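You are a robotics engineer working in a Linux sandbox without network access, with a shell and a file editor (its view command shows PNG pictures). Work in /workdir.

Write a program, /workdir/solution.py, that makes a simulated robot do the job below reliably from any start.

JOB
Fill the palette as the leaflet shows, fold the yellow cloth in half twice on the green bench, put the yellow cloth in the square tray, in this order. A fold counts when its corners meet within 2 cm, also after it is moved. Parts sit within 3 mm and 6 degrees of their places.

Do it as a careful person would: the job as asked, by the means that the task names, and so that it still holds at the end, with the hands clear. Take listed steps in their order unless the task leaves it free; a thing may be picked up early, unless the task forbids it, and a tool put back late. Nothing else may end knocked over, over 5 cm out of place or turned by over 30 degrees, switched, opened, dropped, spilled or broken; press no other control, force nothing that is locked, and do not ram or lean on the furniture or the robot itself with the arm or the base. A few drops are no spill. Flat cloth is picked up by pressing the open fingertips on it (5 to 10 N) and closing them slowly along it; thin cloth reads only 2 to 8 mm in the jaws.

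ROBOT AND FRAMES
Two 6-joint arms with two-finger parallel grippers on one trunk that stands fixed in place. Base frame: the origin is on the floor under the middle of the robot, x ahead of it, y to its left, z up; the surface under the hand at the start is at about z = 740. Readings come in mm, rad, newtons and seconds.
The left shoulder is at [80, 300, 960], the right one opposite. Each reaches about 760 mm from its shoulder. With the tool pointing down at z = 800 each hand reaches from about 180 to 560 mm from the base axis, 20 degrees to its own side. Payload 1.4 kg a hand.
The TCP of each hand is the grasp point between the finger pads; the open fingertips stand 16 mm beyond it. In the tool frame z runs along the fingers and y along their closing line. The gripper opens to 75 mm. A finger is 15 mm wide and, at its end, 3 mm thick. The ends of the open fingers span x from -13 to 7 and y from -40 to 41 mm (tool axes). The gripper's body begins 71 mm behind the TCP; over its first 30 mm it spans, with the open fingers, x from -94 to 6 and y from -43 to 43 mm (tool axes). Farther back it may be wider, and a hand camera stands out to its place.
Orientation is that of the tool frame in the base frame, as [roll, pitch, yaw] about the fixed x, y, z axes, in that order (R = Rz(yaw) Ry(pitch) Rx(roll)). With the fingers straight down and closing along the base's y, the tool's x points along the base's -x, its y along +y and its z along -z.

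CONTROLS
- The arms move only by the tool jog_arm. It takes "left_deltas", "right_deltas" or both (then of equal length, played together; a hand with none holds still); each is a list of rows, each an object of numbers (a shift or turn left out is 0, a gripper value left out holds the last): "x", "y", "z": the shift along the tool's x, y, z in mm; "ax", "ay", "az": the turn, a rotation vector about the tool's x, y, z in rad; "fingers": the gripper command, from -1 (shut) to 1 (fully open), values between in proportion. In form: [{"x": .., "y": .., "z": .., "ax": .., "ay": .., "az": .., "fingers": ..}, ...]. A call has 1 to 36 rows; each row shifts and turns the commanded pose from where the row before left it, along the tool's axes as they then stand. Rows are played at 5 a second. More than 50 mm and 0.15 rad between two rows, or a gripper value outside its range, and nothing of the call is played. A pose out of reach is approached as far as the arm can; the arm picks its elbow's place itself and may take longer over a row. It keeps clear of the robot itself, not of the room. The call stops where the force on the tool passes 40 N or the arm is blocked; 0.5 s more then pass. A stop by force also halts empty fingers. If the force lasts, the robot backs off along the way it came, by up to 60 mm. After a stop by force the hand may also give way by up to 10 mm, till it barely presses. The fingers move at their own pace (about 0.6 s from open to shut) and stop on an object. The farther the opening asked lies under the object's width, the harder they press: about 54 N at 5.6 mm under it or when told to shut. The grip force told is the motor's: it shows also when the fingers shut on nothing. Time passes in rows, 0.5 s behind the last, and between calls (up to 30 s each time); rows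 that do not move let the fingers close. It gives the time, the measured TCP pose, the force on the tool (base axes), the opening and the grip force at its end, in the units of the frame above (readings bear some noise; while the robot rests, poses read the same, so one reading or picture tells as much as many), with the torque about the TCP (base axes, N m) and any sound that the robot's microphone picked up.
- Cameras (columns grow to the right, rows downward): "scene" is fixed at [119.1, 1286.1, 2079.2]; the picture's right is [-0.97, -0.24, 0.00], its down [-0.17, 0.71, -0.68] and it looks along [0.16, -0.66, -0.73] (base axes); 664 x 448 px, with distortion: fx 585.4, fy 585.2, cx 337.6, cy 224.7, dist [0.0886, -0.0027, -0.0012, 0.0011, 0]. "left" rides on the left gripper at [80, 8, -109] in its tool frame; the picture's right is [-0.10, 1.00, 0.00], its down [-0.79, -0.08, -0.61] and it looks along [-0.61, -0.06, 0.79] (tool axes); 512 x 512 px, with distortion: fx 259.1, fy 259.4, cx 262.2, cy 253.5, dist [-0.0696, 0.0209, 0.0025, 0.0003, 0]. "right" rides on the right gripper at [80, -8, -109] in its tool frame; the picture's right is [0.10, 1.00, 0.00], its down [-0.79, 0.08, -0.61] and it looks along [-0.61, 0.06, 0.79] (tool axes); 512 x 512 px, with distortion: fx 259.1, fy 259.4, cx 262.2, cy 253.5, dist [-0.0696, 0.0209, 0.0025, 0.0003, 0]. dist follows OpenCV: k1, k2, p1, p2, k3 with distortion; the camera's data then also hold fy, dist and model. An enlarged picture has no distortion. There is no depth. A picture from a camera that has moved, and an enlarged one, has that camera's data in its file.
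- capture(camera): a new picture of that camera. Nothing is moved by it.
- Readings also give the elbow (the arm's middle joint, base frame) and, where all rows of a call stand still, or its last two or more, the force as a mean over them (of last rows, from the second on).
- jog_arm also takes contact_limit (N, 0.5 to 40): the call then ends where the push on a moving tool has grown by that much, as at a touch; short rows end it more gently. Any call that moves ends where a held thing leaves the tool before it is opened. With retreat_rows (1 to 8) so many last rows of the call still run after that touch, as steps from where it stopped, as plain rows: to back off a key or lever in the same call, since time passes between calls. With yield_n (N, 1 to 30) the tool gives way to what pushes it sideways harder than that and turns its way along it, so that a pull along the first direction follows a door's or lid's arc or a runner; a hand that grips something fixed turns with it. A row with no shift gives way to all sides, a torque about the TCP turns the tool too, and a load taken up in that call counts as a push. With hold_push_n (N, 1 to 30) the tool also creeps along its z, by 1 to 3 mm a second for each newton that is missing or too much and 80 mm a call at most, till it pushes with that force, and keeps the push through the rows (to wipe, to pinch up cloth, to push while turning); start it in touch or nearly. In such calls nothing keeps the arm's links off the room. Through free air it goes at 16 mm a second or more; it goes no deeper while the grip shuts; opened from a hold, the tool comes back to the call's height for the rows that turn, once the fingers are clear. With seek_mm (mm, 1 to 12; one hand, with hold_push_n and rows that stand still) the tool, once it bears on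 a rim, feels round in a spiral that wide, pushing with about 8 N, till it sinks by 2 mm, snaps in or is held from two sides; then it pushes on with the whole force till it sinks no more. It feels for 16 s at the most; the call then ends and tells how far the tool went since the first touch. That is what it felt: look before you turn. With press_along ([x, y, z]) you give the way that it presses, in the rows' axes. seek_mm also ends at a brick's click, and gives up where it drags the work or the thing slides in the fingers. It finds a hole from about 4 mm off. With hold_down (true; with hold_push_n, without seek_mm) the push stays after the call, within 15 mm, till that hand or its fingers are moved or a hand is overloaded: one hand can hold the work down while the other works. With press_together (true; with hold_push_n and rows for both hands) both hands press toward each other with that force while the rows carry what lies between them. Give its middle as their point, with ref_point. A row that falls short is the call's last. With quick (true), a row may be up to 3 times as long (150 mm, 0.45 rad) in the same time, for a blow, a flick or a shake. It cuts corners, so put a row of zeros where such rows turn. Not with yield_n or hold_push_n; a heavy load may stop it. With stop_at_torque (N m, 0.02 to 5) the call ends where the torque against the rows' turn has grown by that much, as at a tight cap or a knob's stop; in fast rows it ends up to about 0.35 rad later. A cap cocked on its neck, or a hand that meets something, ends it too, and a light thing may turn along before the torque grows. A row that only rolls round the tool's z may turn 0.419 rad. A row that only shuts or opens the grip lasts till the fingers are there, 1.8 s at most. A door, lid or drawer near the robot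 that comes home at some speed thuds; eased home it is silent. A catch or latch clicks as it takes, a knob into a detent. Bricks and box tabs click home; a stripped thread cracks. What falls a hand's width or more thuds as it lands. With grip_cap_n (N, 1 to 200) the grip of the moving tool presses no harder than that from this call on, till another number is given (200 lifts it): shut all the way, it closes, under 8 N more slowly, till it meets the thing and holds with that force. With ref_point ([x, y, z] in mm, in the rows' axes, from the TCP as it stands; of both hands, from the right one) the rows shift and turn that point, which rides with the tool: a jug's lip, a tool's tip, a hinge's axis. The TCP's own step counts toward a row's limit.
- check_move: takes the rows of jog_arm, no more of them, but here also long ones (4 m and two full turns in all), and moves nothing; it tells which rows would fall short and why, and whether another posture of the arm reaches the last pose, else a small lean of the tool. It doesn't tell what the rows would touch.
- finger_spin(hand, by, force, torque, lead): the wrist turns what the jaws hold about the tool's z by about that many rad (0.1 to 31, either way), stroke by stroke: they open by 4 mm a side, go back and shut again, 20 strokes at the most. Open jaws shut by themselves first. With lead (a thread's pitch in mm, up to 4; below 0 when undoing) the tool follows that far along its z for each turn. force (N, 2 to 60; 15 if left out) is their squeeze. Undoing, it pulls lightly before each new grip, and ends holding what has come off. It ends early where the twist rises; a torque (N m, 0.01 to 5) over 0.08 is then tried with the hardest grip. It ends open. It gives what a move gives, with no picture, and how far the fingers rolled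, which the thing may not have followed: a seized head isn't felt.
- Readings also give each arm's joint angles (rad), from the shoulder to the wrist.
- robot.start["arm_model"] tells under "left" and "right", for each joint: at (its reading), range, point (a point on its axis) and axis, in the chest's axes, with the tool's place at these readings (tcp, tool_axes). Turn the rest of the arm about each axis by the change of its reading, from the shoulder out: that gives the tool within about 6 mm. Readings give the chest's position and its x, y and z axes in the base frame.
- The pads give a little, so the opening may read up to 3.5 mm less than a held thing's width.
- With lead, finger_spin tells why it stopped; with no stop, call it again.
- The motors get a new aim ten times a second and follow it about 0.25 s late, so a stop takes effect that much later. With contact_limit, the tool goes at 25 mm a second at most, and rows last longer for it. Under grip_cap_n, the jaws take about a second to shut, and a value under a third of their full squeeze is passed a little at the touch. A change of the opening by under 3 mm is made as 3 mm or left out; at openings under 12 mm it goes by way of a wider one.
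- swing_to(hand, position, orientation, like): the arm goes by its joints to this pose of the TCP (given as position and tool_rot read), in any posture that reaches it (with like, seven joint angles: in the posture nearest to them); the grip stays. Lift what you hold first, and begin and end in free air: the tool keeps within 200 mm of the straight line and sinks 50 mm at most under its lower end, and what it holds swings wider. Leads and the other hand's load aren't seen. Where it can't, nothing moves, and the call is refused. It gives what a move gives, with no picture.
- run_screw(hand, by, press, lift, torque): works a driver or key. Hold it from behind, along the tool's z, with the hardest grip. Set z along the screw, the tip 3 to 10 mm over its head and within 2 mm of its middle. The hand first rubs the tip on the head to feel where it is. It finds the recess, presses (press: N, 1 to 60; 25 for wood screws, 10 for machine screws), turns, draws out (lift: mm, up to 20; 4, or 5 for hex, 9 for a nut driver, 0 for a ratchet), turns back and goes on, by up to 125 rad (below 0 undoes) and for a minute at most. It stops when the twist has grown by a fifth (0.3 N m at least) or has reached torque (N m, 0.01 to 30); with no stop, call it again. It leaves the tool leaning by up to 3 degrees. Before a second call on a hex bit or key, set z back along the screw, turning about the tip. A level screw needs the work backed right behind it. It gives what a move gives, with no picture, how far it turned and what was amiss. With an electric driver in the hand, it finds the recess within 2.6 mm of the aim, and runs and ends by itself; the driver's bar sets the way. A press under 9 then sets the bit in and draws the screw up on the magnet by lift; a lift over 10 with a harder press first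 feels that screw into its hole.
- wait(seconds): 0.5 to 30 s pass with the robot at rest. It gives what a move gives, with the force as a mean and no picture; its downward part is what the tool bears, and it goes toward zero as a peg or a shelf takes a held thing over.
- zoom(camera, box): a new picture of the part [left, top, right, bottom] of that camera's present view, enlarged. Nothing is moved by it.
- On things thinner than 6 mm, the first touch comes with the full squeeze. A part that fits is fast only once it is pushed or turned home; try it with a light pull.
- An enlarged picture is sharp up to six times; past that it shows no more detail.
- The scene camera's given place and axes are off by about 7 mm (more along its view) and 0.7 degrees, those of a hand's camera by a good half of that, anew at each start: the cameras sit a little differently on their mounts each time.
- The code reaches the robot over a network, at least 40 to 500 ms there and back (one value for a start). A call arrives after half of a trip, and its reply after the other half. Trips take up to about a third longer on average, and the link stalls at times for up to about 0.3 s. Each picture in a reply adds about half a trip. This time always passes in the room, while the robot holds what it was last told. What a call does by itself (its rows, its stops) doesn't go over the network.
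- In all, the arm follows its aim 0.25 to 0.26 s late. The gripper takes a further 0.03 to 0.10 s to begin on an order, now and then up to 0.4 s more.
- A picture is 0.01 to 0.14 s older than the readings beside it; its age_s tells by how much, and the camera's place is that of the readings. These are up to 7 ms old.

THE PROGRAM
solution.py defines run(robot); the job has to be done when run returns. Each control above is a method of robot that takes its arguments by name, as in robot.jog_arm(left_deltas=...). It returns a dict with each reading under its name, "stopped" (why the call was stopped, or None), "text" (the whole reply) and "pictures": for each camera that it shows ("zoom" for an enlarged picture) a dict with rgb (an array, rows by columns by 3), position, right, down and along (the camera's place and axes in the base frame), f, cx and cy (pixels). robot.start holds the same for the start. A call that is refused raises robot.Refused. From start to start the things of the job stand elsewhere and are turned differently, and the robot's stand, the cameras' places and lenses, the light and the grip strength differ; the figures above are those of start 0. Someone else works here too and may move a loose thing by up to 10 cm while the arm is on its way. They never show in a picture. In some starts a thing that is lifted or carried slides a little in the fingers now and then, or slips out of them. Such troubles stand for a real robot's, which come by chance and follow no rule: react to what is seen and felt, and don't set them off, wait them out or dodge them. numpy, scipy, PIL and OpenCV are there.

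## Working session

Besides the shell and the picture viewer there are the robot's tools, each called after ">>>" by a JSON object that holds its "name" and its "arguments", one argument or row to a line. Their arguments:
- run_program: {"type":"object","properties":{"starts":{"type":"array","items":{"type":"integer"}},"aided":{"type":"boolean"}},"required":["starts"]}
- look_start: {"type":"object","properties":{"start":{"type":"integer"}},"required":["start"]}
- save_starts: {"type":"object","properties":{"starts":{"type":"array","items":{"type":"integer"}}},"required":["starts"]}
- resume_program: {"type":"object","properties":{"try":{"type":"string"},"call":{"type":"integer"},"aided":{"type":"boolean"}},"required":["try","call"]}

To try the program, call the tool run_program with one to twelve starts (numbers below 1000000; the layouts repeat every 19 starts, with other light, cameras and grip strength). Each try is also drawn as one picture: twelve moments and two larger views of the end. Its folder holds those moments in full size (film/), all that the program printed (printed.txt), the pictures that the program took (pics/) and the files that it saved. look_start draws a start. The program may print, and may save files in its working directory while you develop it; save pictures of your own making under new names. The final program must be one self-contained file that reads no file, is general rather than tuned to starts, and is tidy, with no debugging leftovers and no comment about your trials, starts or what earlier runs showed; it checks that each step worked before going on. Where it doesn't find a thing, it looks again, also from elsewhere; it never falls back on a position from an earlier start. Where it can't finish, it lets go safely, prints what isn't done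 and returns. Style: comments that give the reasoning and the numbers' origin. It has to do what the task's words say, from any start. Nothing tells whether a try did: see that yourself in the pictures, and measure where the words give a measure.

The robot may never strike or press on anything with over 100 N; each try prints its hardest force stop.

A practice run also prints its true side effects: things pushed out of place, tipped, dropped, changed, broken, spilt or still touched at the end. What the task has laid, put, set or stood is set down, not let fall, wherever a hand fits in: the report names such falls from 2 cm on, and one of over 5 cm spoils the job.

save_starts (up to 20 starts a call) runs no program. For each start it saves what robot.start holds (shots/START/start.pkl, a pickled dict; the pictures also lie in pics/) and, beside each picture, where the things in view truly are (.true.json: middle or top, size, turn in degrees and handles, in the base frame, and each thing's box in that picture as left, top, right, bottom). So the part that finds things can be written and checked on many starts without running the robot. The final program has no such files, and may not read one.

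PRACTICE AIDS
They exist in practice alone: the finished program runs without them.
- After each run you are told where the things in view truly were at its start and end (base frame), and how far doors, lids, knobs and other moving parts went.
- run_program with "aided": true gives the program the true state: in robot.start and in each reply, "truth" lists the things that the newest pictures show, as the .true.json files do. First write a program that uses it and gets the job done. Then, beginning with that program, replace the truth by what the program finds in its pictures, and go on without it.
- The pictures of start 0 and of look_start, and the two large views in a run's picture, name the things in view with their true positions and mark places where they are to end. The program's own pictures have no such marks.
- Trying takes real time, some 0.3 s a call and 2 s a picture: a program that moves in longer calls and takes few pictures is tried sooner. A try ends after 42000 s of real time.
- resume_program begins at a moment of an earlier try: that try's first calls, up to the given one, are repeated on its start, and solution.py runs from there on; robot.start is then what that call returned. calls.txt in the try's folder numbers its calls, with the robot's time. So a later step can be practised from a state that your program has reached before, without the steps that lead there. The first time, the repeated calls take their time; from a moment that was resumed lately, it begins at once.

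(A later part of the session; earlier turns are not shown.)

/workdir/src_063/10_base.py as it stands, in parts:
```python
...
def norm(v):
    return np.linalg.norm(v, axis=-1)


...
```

View /workdir/v/a.png

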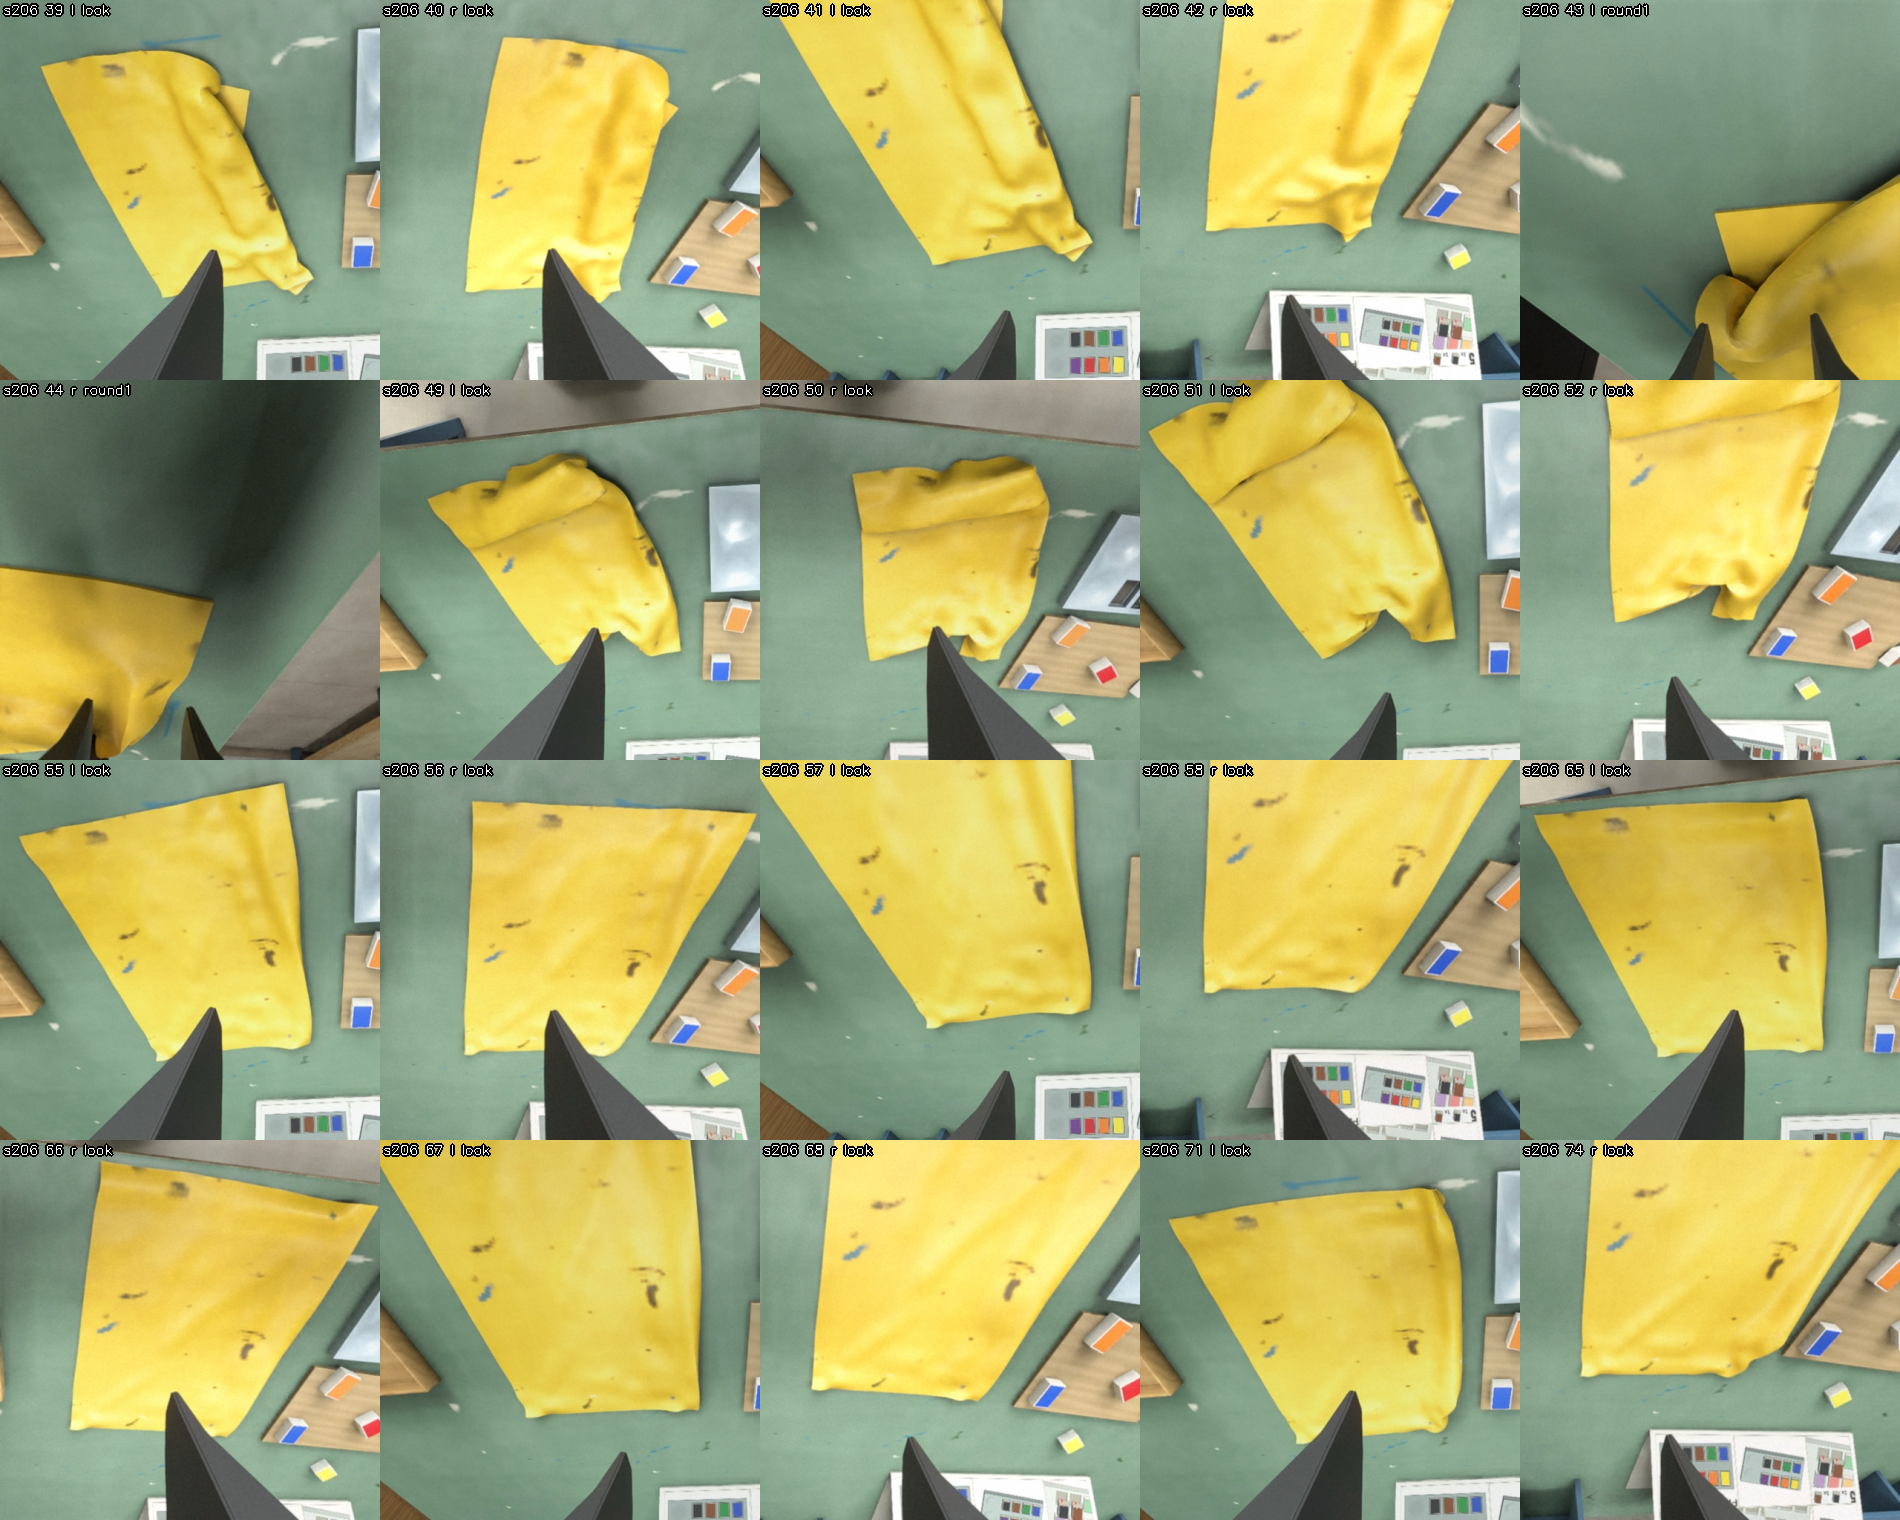

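```bash
cd /workdir && cat exp/t9.py; ls exp | tr '\n' ' '; grep -h "GAP\|   true\|fold1 \|fold2 \|iron2\|tray L1\|stroke" runs/064_start201/notes.txt | cut -c1-170; grep -h "GAP\|   true" runs/064_start204/notes.txt runs/064_start207/notes.txt | cut -c1-170
```

```text
"kinematic dry run of main(): t9.py START"
import sys,os,re; sys.path.insert(0,'/workdir/exp'); from fake import *
for n in map(int,sys.argv[1:]):
    os.makedirs(f'/tmp/f/099_start{n}',exist_ok=True); os.chdir(f'/tmp/f/099_start{n}'); os.system('rm -f *')
    G={}; exec(compile(open('/workdir/solution.py').read(),'solution.py','exec'),G); globals().update({k:v for k,v in G.items() if k not in('G','n')})
    fk=Fake(n,G); rig,pal=setup(fk); fk.rig=rig; LIMIT[:]=[900,100,1e5]
    L=pickle.load(open(f'/workdir/runs/053_start{n}/log.pkl','rb'))
    def mk(l):
        a=getattr(rig,l['cam']); r,w=a.read,a.width; a.read=l['read']; a.width=l['width']; v=View(l['pic'],a); a.read,a.width=r,w; return v
    B=Bench([mk(l) for l in L[:6]],pal); G['survey']=lambda *a:B; st=G['slide_tray']
    def st2(r,b,t,g): o=fk.shut; fk.shut=6; st(r,b,t,g); fk.shut=o; G['find_tray']=lambda v:g; fk.poly=apply(g@inverse(t),fk.poly) if norm(fk.poly.mean(0)-t[:3,3])<50 else fk.poly
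    G['slide_tray']=st2; G['outermost']=lambda v,p,*a:p; G['stacked_corners']=lambda v,c,o:np.array([c,c])
    def true(C): TRUTH['yellow cloth']=dict(TRUTH['yellow cloth'],own_corners=np.array(C).tolist())
    sq=lambda m,hx,hy,a=0:np.array([m+rot_z(a)@[x*hx,y*hy,0] for x,y in ((-1,-1),(1,-1),(1,1),(-1,1))])
    def after(name,g):
        f=getattr(Folder,name)
        def h(F,*a): r=f(F,*a); g(F); return r
        setattr(Folder,name,h)
    def flat(F): fk.poly=sq(F.place,154,154); true(fk.poly); fk.shut=2.2
    def half(F): fk.poly=sq(at_height([F.hem+67,F.place[1]-5],740),78,154); true(fk.poly[[3,3,0,0]]); fk.shut=4; IDX[:]=[0,1,2,3]
    def quarter(F): fk.poly=sq(at_height([F.hem+67,F.place[1]+67],740),78,82); fk.shut=4.5; true(fk.poly[[3,3,3,3]])
    def intray(F): fk.poly=sq(F.tray[:3,3]-[0,8,0],78,78); true(fk.poly[[3,3,3,3]])
    after('plan_room',flat); after('open_up',flat); tt=Folder.top_hold
    def tt2(F,*a): fk.shut=2.2; return tt(F,*a)
    Folder.top_hold=tt2
    after('fold_once',half); after('fold_again',quarter); after('put_in_tray',intray)
    gaps={}; W=set()
    def watch():
        g=-(sum(extents(a,a.true_of(fk.T[a.name])) for a in rig.arms)).min(); gaps[TAG[0]]=min(gaps.get(TAG[0],999),round(g))
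        if g<10 and TAG[0]=='open': W.add((tuple((x.name,x.lineno) for x in traceback.extract_stack() if x.filename=='solution.py')[2:5],int(g//20*20)))
    fk.watch=watch
    if os.environ.get('BAD'):
        q=[int(x) for x in os.environ['BAD'].split(',')]; G['stacked_corners']=lambda v,c,o:np.array([c,c+[(q.pop(0) if q else 0),0,0]])
    try: main(rig,pal)
    except BaseException as e: print('EXC',repr(e),[(x.name,x.lineno) for x in traceback.extract_tb(e.__traceback__)][1:])
    print(n,round(fk.t),gaps,' '.join(STORY).replace('\n',';')[:600]); sys.stdout.flush(); os.system(r'grep -h "TROUB\|   gap\|^room" notes.txt | cut -c1-200')
    print(sorted(W))
an1.py an10.py an11.py an12.py an13.py an14.py an15.py an2.py an20.py an21.py an22.py an23.py an3.py an38.py an4.py an41.py an5.py an6.py an7.py an8.py an9.py base.py cal_004_start0.pkl cal_004_start9.pkl cl.py common.py corners.py cue.py dev.py dev2.py dev3.py e1.py e10.py e11.py e12.py e13.py e14.py e15.py e16.py e17.py e18.py e19.py e2.py e20.py e21.py e22.py e23.py e24.py e25.py e26.py e27.py e28.py e29.py e3.py e30.py e31.py e32.py e33.py e34.py e35.py e37.py e38.py e4.py e40.py e41.py e42.py e43.py e5.py e6.py e7.py e8.py e9.py endgap.py f1.py f2.py f2.sh fake.py g1.py g2.py g3.py g4.py g5.py g6.py gap.py h1.py ir.py k1.py last_solution.txt lay.pkl lay.py lay2.py names.py off.py old_60_026.txt old_70_fold_022.txt old_70_fold_023.txt old_70_fold_026.txt opens.py ortho.py p3.py pa.py pal_geo.py pans.pkl pans_dev.py pb.py pc.py pd.py pe.py pf.py pg.py planD.py pp.py q1.py r1.py res.py res2.py res3.py room2.py rounds.py rounds2.py rs.py sheet.py shove.txt show.py showtag.py showtray.py showtray2.py sight.pkl st.py st2.py t1.py t2.py t3.py t4.py t5.py t6.py t7.py t8.py t9.py tips0.py tips1.py tp.py tr.py tr2.py u.py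 u2.py v1.py v10.py v2.py v3.py v4.py v5.py v6.py v7.py v8.py v9.py ver.py vis.py vset.py w0.py w1.py w2.py w3.py w4.py fold1 L1 [251, 172, 745] 2-1 [11, 5, -2] | L4 [301, -136, 741] 3-4 [-3, 9, 3] d [12, 10] top 758.0 log 49
  GAP left [38. 27.] log 54
   true L1 [251, 172, 745] 2-1 [11, 5, -2] | L4 [301, -136, 741] 3-4 [-3, 9, 3] d [12, 10] top 758.0 log 55
fold1 L1 [276, 170, 744] 2-1 [-8, -10, 9] | L4 [303, -144, 741] 3-4 [-1, 8, 2] d [16, 8] top 757.0 log 63
  GAP left [23. 30.] log 68
   true L1 [276, 170, 744] 2-1 [-8, -10, 9] | L4 [303, -144, 741] 3-4 [-1, 8, 2] d [16, 8] top 757.0 log 69
fold1 L1 [313, 205, 741] 2-1 [-1, -4, 1] | L4 [299, -111, 741] 3-4 [4, 7, 2] d [4, 8] top 772.0 log 78
  GAP left [19.  8.] log 83
   true L1 [313, 205, 741] 2-1 [-1, -4, 1] | L4 [299, -111, 741] 3-4 [4, 7, 2] d [4, 8] top 772.0 log 84
  GAP right [15. 15.] log 85
   true L1 [313, 205, 741] 2-1 [-1, -4, 1] | L4 [299, -111, 741] 3-4 [4, 7, 2] d [4, 8] top 772.0 log 86
fold2 L1 [311, 207, 741] 2 [-2, -3, 1] 3 [12, -7, 18] 4 [11, -13, 16] max 23 top 794.0 log 91
iron2 L1 [306, 196, 741] 2 [-2, -3, 1] 3 [14, -4, 15] 4 [12, -9, 15] max 21 top 786.0 log 92
  GAP left [21. 12.] log 97
   true L1 [306, 196, 741] 2 [-2, -3, 1] 3 [14, -4, 15] 4 [12, -9, 15] max 21 top 786.0 log 98
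tray L1 [336, -18, 746] 2 [-1, 0, 1] 3 [10, -10, 16] 4 [8, -21, 13] max 26 top 776.0 log 105
  GAP left [26. 27.] log 110
   true L1 [336, -18, 746] 2 [-1, 0, 1] 3 [10, -10, 16] 4 [8, -21, 13] max 26 top 776.0 log 111
  GAP left [26. 27.] log 116
   true L1 [336, -18, 746] 2 [-1, 0, 1] 3 [10, -10, 16] 4 [8, -21, 13] max 26 top 776.0 log 117
  GAP left [26. 27.] log 122
   true L1 [336, -18, 746] 2 [-1, 0, 1] 3 [10, -10, 16] 4 [8, -21, 13] max 26 top 776.0 log 123
fold1 L1 [274, 170, 747] 2-1 [27, 7, -5] | L4 [311, -137, 741] 3-4 [3, 17, 25] d [28, 30] top 766.0 log 154
  GAP left [35. 32.] log 159
   true L1 [274, 170, 747] 2-1 [27, 7, -5] | L4 [311, -137, 741] 3-4 [3, 17, 25] d [28, 30] top 766.0 log 160
  GAP left [39. 34.] log 48
   true L1 [269, 199, 741] 2-1 [23, 17, 12] | L4 [302, -112, 741] 3-4 [-6, 18, 1] d [31, 19] top 756.0 log 49
  GAP left [30. 33.] log 62
   true L1 [313, 212, 741] 2-1 [-29, -13, 9] | L4 [305, -101, 741] 3-4 [-5, 17, 1] d [33, 18] top 765.0 log 63
  GAP left [29. 14.] log 94
   true L1 [280, 212, 746] 2-1 [3, 4, 3] | L4 [288, -100, 741] 3-4 [-17, 13, 0] d [6, 21] top 758.0 log 95
  GAP right [22. 23.] log 96
   true L1 [280, 212, 746] 2-1 [3, 4, 3] | L4 [288, -100, 741] 3-4 [-17, 13, 0] d [6, 21] top 758.0 log 97
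  GAP left [1. 0.] log 113
   true L1 [296, 199, 744] 2-1 [-2, 1, 3] | L4 [314, -113, 742] 3-4 [5, 2, 4] d [4, 7] top 753.0 log 114
  GAP right [7. 2.] log 115
   true L1 [296, 199, 744] 2-1 [-2, 1, 3] | L4 [314, -113, 742] 3-4 [5, 2, 4] d [4, 7] top 753.0 log 116
  GAP left [25. 25.] log 127
   true L1 [296, 193, 741] 2 [-1, 1, 1] 3 [-6, 19, 2] 4 [-12, -6, 5] max 26 top 781.0 log 128
  GAP left [24. 24.] log 129
   true L1 [302, 187, 741] 2 [-2, 1, 1] 3 [-7, 19, 2] 4 [-15, -5, 3] max 25 top 780.0 log 130
  GAP left [38. 28.] log 64
   true L1 [364, 189, 741] 2-1 [-7, 39, 8] | L4 [287, -86, 741] 3-4 [-2, 15, 1] d [40, 15] top 778.0 log 65
```

```bash
cd /workdir && cat src/40_pans.py src/45_fill.py
```

```text
# ------------------------------------------------------------------ finding the pans

# What the leaflet shows: the wells' colours in the order of WELLS (the far row first, each row
# ending at the mixing dishes), and the order of its numbered steps.
WELL_COLOURS = ["yellow", "orange", "red", "purple", "blue", "green", "brown", "black"]
STEPS = ["orange", "yellow", "purple", "red", "green", "blue", "black", "brown"]
# A pan's frame lies in the middle of its top, which is a slab of paint inside a white rim.
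PAINT_HALF = np.array([11.5, 17.5])
PAINT = box_points(np.r_[2 * PAINT_HALF, 1.0])
SHELL = box_points(PAN - UP) - UP
MIDDLE = -UP * PAN / 2
PAINT_MISS = 0.12  # a whole paint's outline fits to 0.06 mm; one that is partly hidden misses by twice that or more
# The paints under white light: hue in degrees, and saturation. Brown is a dark orange.
PAINTS = {"red": (0, 0.70), "orange": (23, 0.66), "yellow": (52, 0.75),
          "green": (130, 0.48), "blue": (226, 0.66), "purple": (280, 0.52)}


class Pan:
    """A pan's pose, its paint's hue and brightness; without a hue, only its white shell was seen."""

    def __init__(self, T, hue=None, shade=0.0):
        self.pose, self.hue, self.shade = T, hue, shade
        self.middle = apply(T, MIDDLE)
        self.standing = int(np.abs(T[2, :3]).argmax())  # which of its axes is the upright one
        self.up = T[:3, self.standing] * np.sign(T[2, self.standing])
        self.upright = T[2, 2] > 0.75

    def gap(self, points):
        """How far the nearest of some points is from the pan."""
        return norm(np.maximum(np.abs(apply(inverse(self.pose), points) - MIDDLE) - PAN / 2, 0)).min()


def hue_of(colour):
    return "orange" if colour == "brown" else colour


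def paint_masks(view):
    """Masks that may hold a paint, with its hue's name; the limits vary, since the light does."""
    colour = blur(view.colour, 0.8)
    hue, saturation = hue_and_saturation(colour)
    for name, (middle, usual) in PAINTS.items():
        in_hue = np.abs((hue - middle + 180) % 360 - 180) < (18 if middle > 90 else 11)
        for share in (0.5, 0.7, 0.85):
            yield name, in_hue & (saturation > share * usual)
    grey = np.ptp(colour, axis=2) < 8 + 0.06 * colour[..., 1]
    for limit in (60, 85, 115, 150):
        yield "black", grey & (colour[..., 1] < limit)


def hull_points(contour):
    """Evenly spaced points on a contour's convex hull."""
    hull = cv2.convexHull(contour)[:, 0].astype(float)
    closed = np.vstack([hull, hull[:1]])
    run = np.r_[0, np.cumsum(norm(np.diff(closed, axis=0)))]
    return np.column_stack([np.interp(np.linspace(0, run[-1], 80, endpoint=False), run, closed[:, k]) for k in (0, 1)])


def paint_edge(view, contour, reach):
    """Points near a contour's convex hull where paint meets white rim, and their outward normals."""
    points = hull_points(contour)
    outward = unit(np.roll(points, -2, axis=0) - np.roll(points, 2, axis=0))[:, ::-1] * [1, -1]
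    outward *= np.sign(((points - points.mean(0)) * outward).sum(1))[:, None]
    # Each paint is dark in at least one of the three colours.
    offset, _ = find_edges(blur(view.colour.min(2), 1.0), points, outward, max(2.0, reach))
    return points + outward * offset[:, None], outward


def outline_misses(view, T, model, outline):
    """How far (pixels) points of an outline lie outside that of a convex body at T in the camera's frame."""
    corners = view.pixels(apply(T, model))
    corners = corners[cv2.convexHull(corners.astype(np.float32), returnPoints=False)[:, 0]]
    outward = unit(np.roll(corners, -1, axis=0) - corners)[:, ::-1] * [1, -1]
    return (outline @ outward.T - (corners * outward).sum(1)).max(1)


def fit_outline(view, guess, model, outline, free=range(6)):
    """The pose (base frame) at which a body has that outline, and the mean miss in mm.

    `free` tells which of its shifts along and turns about x, y and z are unknown.
    """
    to_camera = inverse(view.pose)
    scale = view.focal[0] / max(100.0, apply(to_camera, guess[:3, 3])[2])

    def moved(x):
        change = np.eye(6)[:, list(free)] @ (x - 100)  # the offset keeps the solver's probing steps at a micron
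        return pose(guess[:3, 3] + change[:3], rot(change[3:] / 20) @ guess[:3, :3])

    fit = least_squares(lambda x: outline_misses(view, to_camera @ moved(x), model, outline) / scale,
                        np.full(len(free), 100.0), loss="soft_l1", f_scale=0.15, diff_step=1e-5, max_nfev=40)
    return moved(fit.x), np.minimum(np.abs(fit.fun), 2).mean()


def paint_pose(view, outline):
    """The pose of the pan whose paint has that outline, and the mean miss."""
    quad = cv2.convexHull(outline.astype(np.float32))
    for slack in np.arange(0.01, 0.2, 0.01):
        corners = cv2.approxPolyDP(quad, slack * cv2.arcLength(quad, True), True)[:, 0]
        if len(corners) <= 4:
            break
    if len(corners) != 4:
        return None, np.inf
    # Which sides are the long ones, and which way the face slopes, is settled by the best fit.
    guesses = []
    for first in (0, 1):
        rays = view.local_rays(np.roll(corners[::-1], first, axis=0))[:, :2].copy()
        flat = np.column_stack([CORNERS * PAINT_HALF, np.zeros(4)])
        for turn, shift in zip(*cv2.solvePnPGeneric(flat, rays, np.eye(3), None, flags=cv2.SOLVEPNP_IPPE)[1:3]):
            if np.isfinite(turn).all():
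                guesses.append(view.pose @ pose(shift[:, 0], rot(turn[:, 0])))
        guesses += [lying_flat(T, T[2, 3]) for T in guesses[-1:]]
    fits = [fit_outline(view, T, PAINT, outline) for T in guesses]
    return min((fit for fit in fits if faces_camera(view, fit[0])), key=lambda fit: fit[1], default=(None, np.inf))


def faces_camera(view, T):
    return T[:3, 2] @ (view.pose[:3, 3] - T[:3, 3]) > 0


def pans_in(view, near=None, within=np.inf):
    """The pans whose whole paint shows in an enlarged picture; only those `within` mm of a point if one is given."""
    clear, found = view.clear_of_hand(0), []
    height = BENCH + 25 if near is None else near[2]
    for name, mask in paint_masks(view):
        mask = cv2.morphologyEx(mask.astype(np.uint8), cv2.MORPH_OPEN, np.ones((3, 3), np.uint8))
        for contour in cv2.findContours(mask, cv2.RETR_LIST, cv2.CHAIN_APPROX_NONE)[0]:
            area, middle = cv2.contourArea(contour), contour[:, 0].mean(0)
            if area < 300 or area < 0.9 * cv2.contourArea(cv2.convexHull(contour)) or not view.inside(contour[:, 0]).all():
                continue
            place = view.on_plane(middle, height)
            scale = view.focal[0] / apply(inverse(view.pose), place)[2]  # pixels a mm
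            if not 150 < area / scale ** 2 < 1500 or not sample(clear & (mask > 0), middle[None])[0]:
                continue
            if near is not None and norm(place - near) > within:
                continue
            if any(norm(middle - view.project(pan.pose[:3, 3])) < 6 * scale for pan in found):
                continue
            outline, outward = paint_edge(view, contour, 0.8 * scale)
            inner = np.median(view.colour[cv2.drawContours(np.zeros_like(mask), [contour], 0, 1, -1) > 0], axis=0)
            white = np.percentile(sample(view.colour.min(2), outline + outward * 0.9 * scale), 75)
            if white > 1.3 * inner.min():
                T, miss = paint_pose(view, outline)
                if miss < PAINT_MISS and BENCH - 6 < apply(T, SHELL)[:, 2].min() < height + 15:
                    found.append(Pan(T, name, inner.max() / white))
    return found


def follow_paint(view, T):
    """The pose of a pan that is known to within 3 mm, or None. Unlike the search by colour, this also works in deep shade."""
    scale = view.focal[0] / apply(inverse(view.pose), T[:3, 3])[2]
    for reach, free in ((3.0, (0, 1, 5)), (1.5, range(6)), (0.7, range(6))):
        outline, _ = paint_edge(view, view.project(apply(T, PAINT)).astype(np.float32), reach * scale)
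        T, miss = fit_outline(view, T, PAINT, outline, free)
    return T if miss < PAINT_MISS else None


def white_shell(view, near, others):
    """The pan at a place that shows little or no paint, taken to face away from the camera; or None."""
    scale = view.focal[0] / apply(inverse(view.pose), near)[2]
    pale = hue_and_saturation(blur(view.colour, 0.8))[1] < 0.25
    hidden = ~view.clear_of_hand()
    for other in others:
        if norm(other.middle - near) < 80:
            hidden |= view.silhouette(apply(inverse(view.pose) @ other.pose, box_points(PAN)), 1.5 * scale)
    green, wood, yellow = materials(view)
    body = ~hidden & ~ndimage.binary_opening(green | wood | yellow, iterations=2)
    body = cv2.morphologyEx(body.astype(np.uint8), cv2.MORPH_OPEN, np.ones((9, 9), np.uint8))
    in_the_open, fits = depth_inside(~hidden, 1 / scale) > 2, []
    for contour in cv2.findContours(body, cv2.RETR_EXTERNAL, cv2.CHAIN_APPROX_NONE)[0]:
        outline = hull_points(contour)
        centre, outline = outline.mean(0), outline[sample(in_the_open, outline) > 0.5]
        area = cv2.drawContours(np.zeros_like(body), [cv2.convexHull(contour)], 0, 1, -1) > 0
        if 400 < area.sum() / scale ** 2 < 2400 and pale[area].mean() > 0.4 and norm(centre - view.project(near)) < 20 * scale and len(outline) > 40:
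            # On its side, on its end or upside down. Its size hardly tells what it lies on: the bench, or the 9 mm board.
            around = depth_inside(~area, 1 / scale) < 6
            on_board = wood[around].sum() / max(1, (wood | green)[around].sum())
            for axis, lying in enumerate([rot_y(np.pi / 2), rot_x(np.pi / 2), rot_x(np.pi)]):
                for floor in [0] * bool(on_board < 0.85) + [9] * bool(on_board > 0.15):
                    middle = view.on_plane(centre, BENCH + floor + PAN[axis] / 2)
                    guesses = [pose(middle, rot_z(yaw) @ lying) for yaw in np.arange(0, np.pi, 0.2)]
                    guess = min(guesses, key=lambda T: np.abs(outline_misses(view, inverse(view.pose) @ T, SHELL - MIDDLE, outline)).mean())
                    fits.append(fit_outline(view, guess, SHELL - MIDDLE, outline, (0, 1, 5)))
    T, miss = min(fits, key=lambda fit: fit[1], default=(None, np.inf))
    if miss > 0.8:
        return None
    return Pan(T @ pose(R=rot_x(np.pi * faces_camera(view, T))) @ pose(-MIDDLE))


def seat(palette, colour):
    """The pose of a pan that sits in its well."""
    return palette @ pose(WELLS[WELL_COLOURS.index(colour)] + UP * (PAN[2] - WELL_DEPTH))


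def pan_spots(bench, arm):
    """Places in an arm's reach where something of a pan's size stands, the likeliest first."""
    points, spots = bench.grid.points(BENCH + 20), []
    depth = depth_inside(bench.small, bench.grid.cell) * (norm(points[..., :2] - arm.base[:2]) < 680)
    while depth.max() > 5.5 and len(spots) < 16:
        cell = np.unravel_index(depth.argmax(), depth.shape)
        spots.append(points[cell])
        depth[norm(points - points[cell]) < 30] = 0
    return spots


def pans_at(rig, bench, spot, known, first=0.0):
    """The pans besides the known ones that show from close above a spot; a bare shell is looked at from three sides."""
    pans, shell = [], None
    for turn in (0.0, 1.3, -1.3):
        if not hover(rig, bench, rig.left, spot, 205, first + turn):
            break
        view = rig.look(rig.left, spot, 135)
        pans += [pan for pan in pans_in(view) if all(norm(pan.middle - other.middle) > 15 for other in known + pans)]
        if any(norm(pan.middle - spot) < 26 for pan in pans):
            return pans
        shell = shell or white_shell(view, spot - UP * 6, known + pans)
        if shell is None:
            break
    return pans + [shell] * (shell is not None)


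def loose_pans(rig, bench, count, turn):
    """Looks closely at all that may be a pan, till so many are found."""
    pans = []
    for spot in pan_spots(bench, rig.left):
        if len(pans) < count and all(norm(pan.middle - spot) > 26 for pan in pans):
            pans += pans_at(rig, bench, spot, pans, turn)
    return pans


# ------------------------------------------------------------------ filling the palette

GRIP_DEPTH = 8.0    # of the fingertips under a pan's top; a seated pan stands 10 mm proud
CARRY = BENCH + 58  # with the fingertips this high, a held pan just clears the others
SLOPE = 0.14        # of a pan as it enters its well: its low corner lies 3.6 mm or more under the others
ROLL = 1.1          # turned this far, a pan topples onto its next face (from 0.97 rad on)


def finger_points(opening):
    """Points on the last 26 mm of both fingers, in tool axes (see FINGER)."""
    return np.array([[x, side * (opening / 2 + y), 16 - back] for side in (-1, 1) for back in (0, 8, 16, 26)
                     for x in np.linspace(-4 - 0.8 * back, 6, 4) for y in (0, 2.5 + 0.15 * back)])


def nearest_twin(T, to):
    """Of the poses in which a pan looks the same, or its bare shell does, the nearest to another."""
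    twins = [T @ pose(MIDDLE, turn) @ pose(-MIDDLE) for turn in (np.eye(3), rot_z(np.pi), rot_x(np.pi), rot_y(np.pi))]
    return max(twins, key=lambda twin: np.trace(twin[:3, :3].T @ to[:3, :3]))


def sits(T, seat_pose):
    """Whether a pan is in its place: the job allows 3 mm and 6 degrees."""
    miss = inverse(seat_pose) @ nearest_twin(T, seat_pose)
    return T[2, 2] > 0 and norm(miss[:3, 3]) < 3 and norm(rot_vector(miss[:3, :3])) < 5 * DEG


class Filler:
    """Brings the pans into their wells with the left hand."""

    def __init__(self, rig, palette):
        self.rig, self.arm, self.palette = rig, rig.left, palette
        self.bench, self.seated, self.loose = None, [], []
        self.held = None    # the held pan's pose in the tool's frame
        self.origin = None  # where it was taken from
        self.uncovered = 0  # how often the cloth was moved

    # ---- planning

    def gap(self, T, opening, own):
        """How far the fingers are from the other pans and the cloth at a pose; 0 where the hand can't go."""
        fingers = apply(T, finger_points(opening))
        local = apply(inverse(self.palette), fingers)
        floor = np.where(within(local[:, 0], local[:, 1], PALETTE_HALF), PALETTE_TOP - 2.5, BENCH + 1.5)
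        if np.any(fingers[:, 2] < floor) or not self.bench.allows(self.arm, T, opening=opening):
            return 0.0
        others = [pan for pan in self.loose if pan is not own] + [Pan(seat(self.palette, colour)) for colour in self.seated]
        to_cloth = self.bench.grid.sample(self.bench.to_cloth, fingers[fingers[:, 2] < BENCH + 25]).min(initial=20)
        return min([to_cloth] + [pan.gap(fingers) for pan in others if norm(pan.middle - T[:3, 3]) < 90])

    def grips(self, pan, for_well):
        """Ways to pinch a pan by two opposite faces: (cost, the tool's pose in the pan's frame, the axis pinched)."""
        for lean in np.arange(-0.35, 0.36, 0.05) if for_well else np.arange(-1.1, 1.11, 0.05):
            # A leant fingertip reaches deeper with one of its corners, which lie 5 mm off its middle.
< truncated lines 284-309 >
...h.bare, self.bench.grid.cell)
        for other in self.loose:
            if other is not pan:
                room = np.minimum(room, norm(points - other.middle) - 20)
        score = np.minimum(room, 70) - 0.3 * np.abs(norm(points[..., :2] - self.arm.base[:2]) - 350) - 0.02 * norm(points - pan.middle)
        score[(points[..., 0] < 270) | (points[..., 1] < 120)] = -np.inf
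        return points[np.unravel_index(score.argmax(), score.shape)]

    def resting_goals(self, pan, axis, spot):
        """Poses to set a pan down at a spot: as it lies, or, better, rolled toward having its paint up."""
        across = pan.pose[:3, axis]
        levelled = np.column_stack([across, np.cross(pan.up, across), pan.up]).T @ pan.pose[:3, :3]
        # Let go on one of its edges, a pan that is rolled by half a radian still drops back flat.
        turns = [(3.0 * (not pan.upright) + 2 * abs(roll), rot_x(roll) @ levelled) for roll in (0, 0.25, -0.25, 0.5, -0.5)]
        if not pan.upright and axis != 2:
            turns += [(0.0, rot_x(roll) @ levelled) for roll in (ROLL, -ROLL) if (rot_x(roll) @ levelled)[2, 2] > levelled[2, 2] + 0.4]
        # With the jaws closing toward the shoulder, the wrist is free to lean far to either side.
        for cost, R in turns:
            for yaw in heading(spot - self.arm.base) + np.array([0, np.pi]):
                T = pose(spot, rot_z(yaw) @ R) @ pose(-MIDDLE)
                yield cost, shifted(T, UP * (BENCH + 0.5 - apply(T, box_points(PAN))[:, 2].min()))

    # ---- looking

    def sight(self, expected, painted=True, span=75):
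        """The pose of a pan that lies about as expected, or None."""
        view = self.rig.look(self.arm, expected[:3, 3], span)
        T = follow_paint(view, expected) if painted else None
        if T is None:
            middle = apply(expected, MIDDLE)
            others = [pan for pan in self.loose if norm(pan.middle - middle) > 14]
            pans = pans_in(view, expected[:3, 3], 14) or [white_shell(view, middle, others) if expected[2, 2] < 0.75 else None]
            T = pans[0].pose if pans[0] else None
        return None if T is None else nearest_twin(T, expected)

    def sight_seat(self, colour, pan):
        """Where a picture from close above shows a colour's seat, with a pan hiding part of the palette."""
        filled = [WELL_COLOURS.index(each) for each in self.seated]
        view = self.rig.look(self.arm, seat(self.palette, colour)[:3, 3] + 30 * self.arm.pose[:3, 0], 210)
        hidden = view.silhouette(apply(inverse(view.pose) @ pan, box_points(PAN)), 6)
        # Seen with the hand turned another way, the palette may seem to lie a few mm off.
        for offset in ([0, 0, 0], [4, 0, 0], [-4, 0, 0], [0, 4, 0], [0, -4, 0]):
            seen = fit_palette(view, self.palette @ pose(offset), filled, hidden)
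            if seen is not None:
                self.palette = lying_flat(view.pose @ seen, PALETTE_TOP)
                return seat(view.pose @ seen, colour)
        raise Disturbed("the palette isn't where it was")

    def check_palette(self):
        """Finds the palette anew and notes which pans sit in it; gives those that lie on it otherwise."""
        rig, arm = self.rig, self.arm
        filled = [WELL_COLOURS.index(each) for each in self.seated]
        for distance, turn in ((260, 0.0), (340, 0.7), (400, -0.7)):
            hover(rig, self.bench, arm, self.palette[:3, 3], distance, turn)
            view = rig.look(arm)
            seen = search_palette(view, filled, self.palette)
            if seen is not None:
                break
        else:
            raise Disturbed("the palette is nowhere to be seen")
        self.palette = lying_flat(view.pose @ seen, PALETTE_TOP)
        hover(rig, self.bench, arm, apply(self.palette, WELLS.mean(0)), 250, 0.0)
        view = rig.look(arm)
        seen = fit_palette(view, self.palette, filled)
        palette, pans = self.palette if seen is None else view.pose @ seen, []
        for x in (-60, 8, 70):
            for y in (28, -28):
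                view = rig.look(arm, apply(palette, [x, y, 5]), 120)
                pans += [pan for pan in pans_in(view) if all(norm(pan.middle - other.middle) > 15 for other in pans)]
        homes = {colour: pan for colour in STEPS for pan in pans if pan.hue == hue_of(colour) and sits(pan.pose, seat(palette, colour))}
        self.seated = [colour for colour in STEPS if colour in homes]
        # An empty well looks like black paint that is nearer to the camera, behind which lies the well's middle.
        empty = lambda pan: pan.hue == "black" and norm(apply(palette, WELLS) - view.on_plane(view.project(pan.pose[:3, 3]), PALETTE_TOP)).min() < 6
        return [pan for pan in pans if pan not in homes.values() and not empty(pan)
                and within(*apply(inverse(palette), pan.middle)[:2], PALETTE_HALF)]

    def take_stock(self, on_palette):
        """Finds all loose pans; where some are missing, it looks from other sides and under the cloth."""
        for turn in (0.0, 0.9, -0.9):
            self.bench = survey(self.rig, self.palette)
            count = len(STEPS) - len(self.seated)
            self.loose = on_palette + loose_pans(self.rig, self.bench, count - len(on_palette), turn)
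            note('stock', len(self.loose), self.rig.robot.time, self.rig.robot.calls, *['\n   ' + s for s in pan_errs(self.loose)])  #dev
            if len(self.loose) >= count:
                return
            if turn > 0 or (turn == 0 and not self.uncovered):
                self.uncover()

    def uncover(self):
        """Moves the cloth; from the second time on it is lifted, since a dragged cloth may take a pan along."""
        self.uncovered += 1
        draw_cloth_aside(self.rig, self.bench, 20 if self.uncovered == 1 else 170)

    # ---- moving

    def travel(self, T, **options):
        self.rig.move(self.arm, above(self.arm, CARRY), above(self.arm, CARRY, T), T, **options)

    def pick(self, pan, grip, width):
        rig, arm, T = self.rig, self.arm, pan.pose
        self.travel(shifted(T @ grip, pan.up * 24), opening=width + (10 if pan.upright else 24))
        for _ in range(3):
            T = self.sight(T, pan.hue is not None)
            if T is None:
                raise Disturbed("a pan isn't where it was")
            # The picture tells the pan's place and heading better than its slope.
            T = pose(T[:3, 3], rot(pan.up * (rot_vector(T[:3, :3] @ pan.pose[:3, :3].T) @ pan.up)) @ pan.pose[:3, :3])
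            if norm((T @ grip)[:3, 3] + pan.up * 24 - arm.pose[:3, 3]) < 7:
                break
            rig.move(arm, shifted(T @ grip, pan.up * 24))
        rig.move(arm, shifted(T @ grip, pan.up * 14), opening=width + 10)
        rig.settle({arm: shifted(T @ grip, pan.up * 14)}, 1.2, 2)
        rig.move(arm, T @ grip, step=7)
        rig.settle({arm: T @ grip}, 1.0, 2)
        held = inverse(arm.pose) @ T
        rig.fingers([arm], 0)
        if abs(arm.width - width + 1.5) > 3.5:  # the pads give by about 1.5 mm
            raise Disturbed("the jaws didn't close on a pan")
        self.held, self.origin = held, T
        self.loose.remove(pan)
        rig.move(arm, shifted(arm.pose, pan.up * 12), step=12)

    def set_down(self, goal):
        rig, arm = self.rig, self.arm
        self.travel(shifted(goal, UP * 8) @ inverse(self.held))
        rig.move(arm, goal @ inverse(self.held), step=4)
        self.let_go(14)

    def let_go(self, more):
        self.held = None
        self.rig.fingers([self.arm], min(JAW, self.arm.width + 1.5 + more))
        self.rig.move(self.arm, above(self.arm, tips_of(self.arm.pose)[2] + 26, self.arm.pose), step=13)

    def insert(self, colour, goal):
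        """The joints' friction leaves 1 mm of error, more than a well's play. So the pan goes in corner
        first, 2.5 mm clear of the walls, slides against them and is set straight there."""
        rig, arm = self.rig, self.arm

        def tool(corner, slope, outward, height):
            pivot = at_height(corner * PAN[:2] / 2, -PAN[2])
            turn = rot(slope * np.array([-corner[1], corner[0], 0]))
            return goal @ pose(pivot + at_height(corner * outward, height), turn) @ pose(-pivot) @ inverse(self.held)

        for attempt in range(4):
            self.travel(shifted(goal, UP * (WELL_DEPTH + 13)) @ inverse(self.held))
            T = self.sight(arm.pose @ self.held, span=60)
            if T is None:
                raise Disturbed("the pan doesn't show in the fingers")
            self.held, goal = inverse(arm.pose) @ T, nearest_twin(self.sight_seat(colour, T), goal)
            leant = {tuple(corner): tool(corner, SLOPE, 2, 0) for corner in CORNERS}
            corners = [corner for corner, T in leant.items() if hand_is_clear(arm, T, BENCH, 0.0, arm.width)] or leant
            corner = np.array(sorted(corners, key=lambda corner: -arm.slack(leant[corner]))[attempt % len(corners)])
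            start = tool(corner, SLOPE, -2.5, WELL_DEPTH + 3)
            rig.move(arm, start, step=10)
            rig.settle({arm: start}, 0.9, 2)
            stages = [(SLOPE, -2.5, WELL_DEPTH - 4), (SLOPE, 2, WELL_DEPTH - 4.5), (SLOPE / 2, 2, WELL_DEPTH - 5.5), (0, 1.5, 0), (0, 0, -2.5)]
            rig.play({arm: [tool(corner, *stage) for stage in stages]}, step=2.5, loaded=True)
            # Fingertips that hold the pan low meet the palette first; the pan then drops the rest.
            short = (arm.pose @ self.held)[2, 3] - goal[2, 3]
            tips = apply(arm.pose, finger_points(arm.width))[:, 2].min() - (goal[2, 3] - PAN[2] + WELL_DEPTH)
            note('  down', corner, 'held', self.held[:3, 3], apply(inverse(goal), (arm.pose @ self.held)[:3, 3]), round(tips, 1), arm.force)  #dev
            if short < 4 or (tips < 1.5 and short < 6):
                break
        else:
            raise Disturbed("a pan doesn't go into its well")
        self.let_go(5)
        T = self.sight(goal)
        if T is None or not sits(T, self.sight_seat(colour, T)):
            raise Disturbed("a pan doesn't sit in its well")
        self.seated.append(colour)
        print(f"The {colour} pan sits in its well.")

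    def recover(self):
        """Frees the hand: a pan that is still in it goes back to where it was."""
        if self.held is not None and self.arm.width > 12:
            try:
                self.set_down(self.origin)
            except Disturbed:
                pass
        self.let_go(10)

    def slide_palette(self, y):
        """Pushes the palette lengthwise, with the flat sides of both fingers, till its middle is seen near a y."""
        rig, arm = self.rig, self.arm
        for _ in range(3):
            by = (y - self.palette[1, 3]) / self.palette[1, 0]
            if abs(by) < 9:
                return
            along = self.palette[:3, 0] * np.sign(by)
            T = eased(arm, on_tips(at_height(self.palette[:3, 3] - along * (PALETTE_HALF[0] + 5), BENCH + 7), hand_down(heading(-along))))
            self.travel(shifted(T, UP * 25 - along * 12), opening=JAW)
            rig.move(arm, shifted(T, -along * 12), step=6)
            for _ in range(4):  # under this load the soft wrist stays behind by up to 30 mm
                rest = abs(by) - (tips_of(arm.pose) - tips_of(T)) @ along
                if rest < 4 or rig.play({arm: [shifted(arm.goal, along * rest)]}, step=6, loaded=True):
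                    break
            rig.move(arm, shifted(arm.pose, -along * 18), shifted(arm.pose, UP * 50 - along * 18), step=12)
            self.check_palette()
            note('palette', round(y), self.palette[:3, 3], 'true', TRUTH['china palette']['centre'], TRUTH['china palette']['yaw'], len(self.seated))  #dev

    # ---- the steps

    def shift(self, pan):
        """Sets a pan down where it is easy to reach, and turns its paint up if it can."""
        spot = self.free_spot(pan)
        if pan.upright and norm(pan.middle - spot) < 25:
            raise Disturbed("the hand can't get at a well")
        move = self.best_move(pan, lambda axis: self.resting_goals(pan, axis, spot), False)
        if move is None:
            if self.bench.grid.sample(self.bench.to_cloth, pan.middle[None])[0] < 45:
                self.uncover()
            raise Disturbed("the hand can't get at a pan")
        grip, axis, goal = move
        note('shift', pan.hue, pan.middle, 'to', spot, 'axis', axis, 'up', round(pan.pose[2, 2], 2), round(goal[2, 2], 2), 'lean', round(np.arccos(-(pan.pose @ grip)[2, 2] * .99999) / DEG), round(np.arccos(-(goal @ grip)[2, 2] * .99999) / DEG), 'call', self.rig.robot.calls)  #dev
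        self.pick(pan, grip, PAN[axis])
        self.set_down(goal)
        self.loose += pans_at(self.rig, self.bench, spot + UP * 20, self.loose)

    def advance(self):
        """Puts the next pan into its well, or does what has to be done for that."""
        colour = next(colour for colour in STEPS if colour not in self.seated)
        pans = sorted((pan for pan in self.loose if pan.hue == hue_of(colour)), key=lambda pan: -pan.shade)
        # Orange is about 1.1 times as bright as the rim beside it, brown 0.65 times.
        if colour == "orange" and len(pans) == 1 and pans[0].shade < 0.85 and "brown" not in self.seated:
            pans = []
        pans = pans or [pan for pan in self.loose if pan.hue is None]
        if not pans:
            raise Disturbed(f"the {colour} pan is missing")
        pan, goal = pans[0], seat(self.palette, colour)
        # Between the rows of wells the fingers have 26 mm, between neighbours in a row only 8.
        seats = lambda axis: [(0.3 * (axis == 0), goal @ pose(R=rot_z(turn))) for turn in (0, np.pi)]
        move = self.best_move(pan, seats, True) if pan.upright else None
        if move is None:
            return self.shift(pan)
        grip, axis, goal = move
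        TAG[0] = colour; note('place', colour, pan.middle, 'axis', axis, 'lean', round(np.arccos(-grip[2, 2] * .99999) / DEG), 't', self.rig.robot.time, 'call', self.rig.robot.calls)  #dev
        self.pick(pan, grip, PAN[axis])
        self.insert(colour, goal)

    def fill(self):
        for attempt in range(11):
            try:
                if attempt:
                    self.recover()
                TAG[0] = 'stock'  #dev
                self.take_stock(self.check_palette() if self.bench else [])
                for _ in range(2 * len(STEPS)):
                    if len(self.seated) < len(STEPS):
                        self.advance()
                TAG[0] = 'check'  #dev
                self.check_palette()
                if len(self.seated) == len(STEPS):
                    return
                note('TROUBLE check', self.seated)  #dev
            except Disturbed as error:
                print(f"Looking again: {error}.")
                note('TROUBLE', error, self.rig.robot.calls, len(LOG))  #dev
        raise GiveUp("not all pans come to sit in their wells")
```

```bash
cd /workdir && cat exp/fake.py; cat > exp/f3.py <<'EOF'
"fold-1 error against the hem's skew and length"
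import glob,re,numpy as np
rows=[]
for f in sorted(glob.glob('/workdir/runs/0[56]*/notes.txt')):
    if int(f.split('/')[3][:3])<56: continue
    k=0
    for l in open(f):
        m=re.match(r'fold1 L1 (\[.*?\]) 2-1 (\[.*?\]) \| L4 (\[.*?\]) 3-4 (\[.*?\]) d (\[.*?\])',l)
        if m:
            L1,a,L4,b,d=[np.array(eval(x)) for x in m.groups()]; rows.append((k,L1[0]-L4[0],np.linalg.norm(L1-L4),max(d),d[0],d[1])); k+=1
R=np.array(rows); print(len(R))
for lo,hi in ((0,10),(10,20),(20,30),(30,40),(40,200)):
    for first in (1,0):
        s=(abs(R[:,1])>=lo)&(abs(R[:,1])<hi)&((R[:,0]==0)==first); print('skew',lo,hi,'first' if first else 'later',s.sum(),'ok<16 %.2f'%np.mean(R[s,3]<16) if s.any() else '', np.sort(R[s,3]).astype(int))
for lo,hi in ((0,295),(295,302),(302,308),(308,314),(314,400)):
    s=(R[:,2]>=lo)&(R[:,2]<hi); print('len',lo,hi,s.sum(),np.mean(R[s,3]<16),np.sort(R[s,3]).astype(int))
EOF
python3 exp/f3.py
```

```text
"kinematic stand-in for the robot, with a drawn flat cloth; catches crashes and reach problems offline"
import sys,os,pickle,numpy as np,cv2
from scipy.spatial.transform import Rotation
class Refused(Exception): pass
class Fake:
    Refused=Refused
    def __init__(s,n,G):
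        s.G=G; s.start=pickle.load(open(f'/workdir/shots/{n}/start.pkl','rb')); s.t=0; s.T={}; s.w={}; s.mount={}; s.poly=None; s.shut=2.0; s.rig=None
        for a in ('left','right'):
            s.T[a]=G['pose'](s.start[a+'_position'],Rotation.from_euler('xyz',s.start[a+'_tool_rot']).as_matrix()); s.w[a]=75.
            s.mount[a]=G['inverse'](s.T[a])@G['camera_pose'](s.start['pictures'][a])
    def reply(s):
        r=dict(time=s.t,stopped=None,text='',pictures={})
        for a in s.T:
            r[a+'_position']=s.T[a][:3,3].round(1).tolist(); r[a+'_tool_rot']=Rotation.from_matrix(s.T[a][:3,:3]).as_euler('xyz').tolist(); r[a+'_gripper_width']=s.w[a]; r[a+'_ft_force']=[0,0,0]
        return r
    def wait(s,seconds): s.t+=seconds; return s.reply()
    def jog_arm(s,left_deltas=None,right_deltas=None,**k):
        G=s.G
        if left_deltas and right_deltas: assert len(left_deltas)==len(right_deltas)
        for i in range(len(left_deltas or right_deltas)):
            if i and getattr(s,'watch',None): s.watch()
            for a,r in [(a,rows[i]) for a,rows in (('left',left_deltas),('right',right_deltas)) if rows]:
                p=[r.get(c,0) for c in 'xyz']; v=[r.get('a'+c,0) for c in 'xyz']; q=3 if k.get('quick') else 1; assert np.linalg.norm(p)<=50*q and np.linalg.norm(v)<=.15*q
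                s.T[a]=s.T[a]@G['pose'](p,G['rot'](v))
                if 'fingers' in r: s.w[a]=max(s.shut,(r['fingers']+1)/2*75)
        s.t+=0.2*len(left_deltas or right_deltas)+.9; return s.reply()
    def capture(s,camera):
        G=s.G; p=dict(s.start['pictures'][camera]); 
        if camera!='scene':
            C=s.T[camera]@s.mount[camera]; p.update(position=C[:3,3],right=C[:3,0],down=C[:3,1],along=C[:3,2])
            arm=getattr(s.rig,camera); img=np.zeros((512,512,3),'u1'); img[:]=np.array([130,150,125])/arm.white_balance
            if s.poly is not None:
                P=np.vstack([np.linspace(a,b,30) for a,b in zip(s.poly,np.roll(s.poly,-1,0))]); loc=G['apply'](G['inverse'](arm.true_of(s.T[camera])@arm.mount),P)
                cv2.fillPoly(img,[arm.lens.pixels(loc).clip(-3000,3000).round().astype('i4')],[int(x) for x in (np.array([220,180,40])/arm.white_balance).clip(0,255)])
            p['rgb']=img
        s.t+=.3; return dict(pictures={camera:p},stopped=None,text='')
    def zoom(s,camera,box):
        p=s.capture(camera)['pictures'][camera]; return dict(pictures={'zoom':p},stopped=None,text='')
90
skew 0 10 first 27 ok<16 0.81 [ 5  5  5  6  6  7  7  8  8  8  9 10 10 10 10 11 12 13 13 14 15 15 16 17
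 17 18 34]
skew 0 10 later 15 ok<16 0.40 [ 7 10 10 11 13 14 18 18 20 21 30 31 31 33 42]
skew 10 20 first 11 ok<16 0.64 [ 6  6  8  9 11 14 14 18 21 22 34]
skew 10 20 later 8 ok<16 0.62 [ 7  8 10 11 14 18 27 28]
skew 20 30 first 5 ok<16 0.40 [ 4  8 17 20 23]
skew 20 30 later 5 ok<16 0.00 [16 17 18 28 34]
skew 30 40 first 9 ok<16 0.33 [ 9 10 11 16 19 25 26 31 48]
skew 30 40 later 3 ok<16 0.00 [25 28 30]
skew 40 200 first 4 ok<16 0.50 [10 12 23 40]
skew 40 200 later 3 ok<16 0.00 [19 19 22]
len 0 295 2 0.0 [17 40]
len 295 302 2 0.0 [25 34]
len 302 308 8 0.375 [ 7 10 14 23 28 31 31 34]
len 308 314 60 0.55 [ 4  5  5  5  6  6  6  7  7  7  8  8  8  9  9  9 10 10 10 10 10 11 11 12
 12 13 13 14 14 14 14 15 15 16 17 17 18 18 18 18 18 18 19 19 19 20 21 21
 22 22 23 25 27 28 28 30 30 31 33 48]
len 314 400 18 0.6111111111111112 [ 6  8  8  8 10 10 10 11 11 11 13 16 16 17 20 26 34 42]
```

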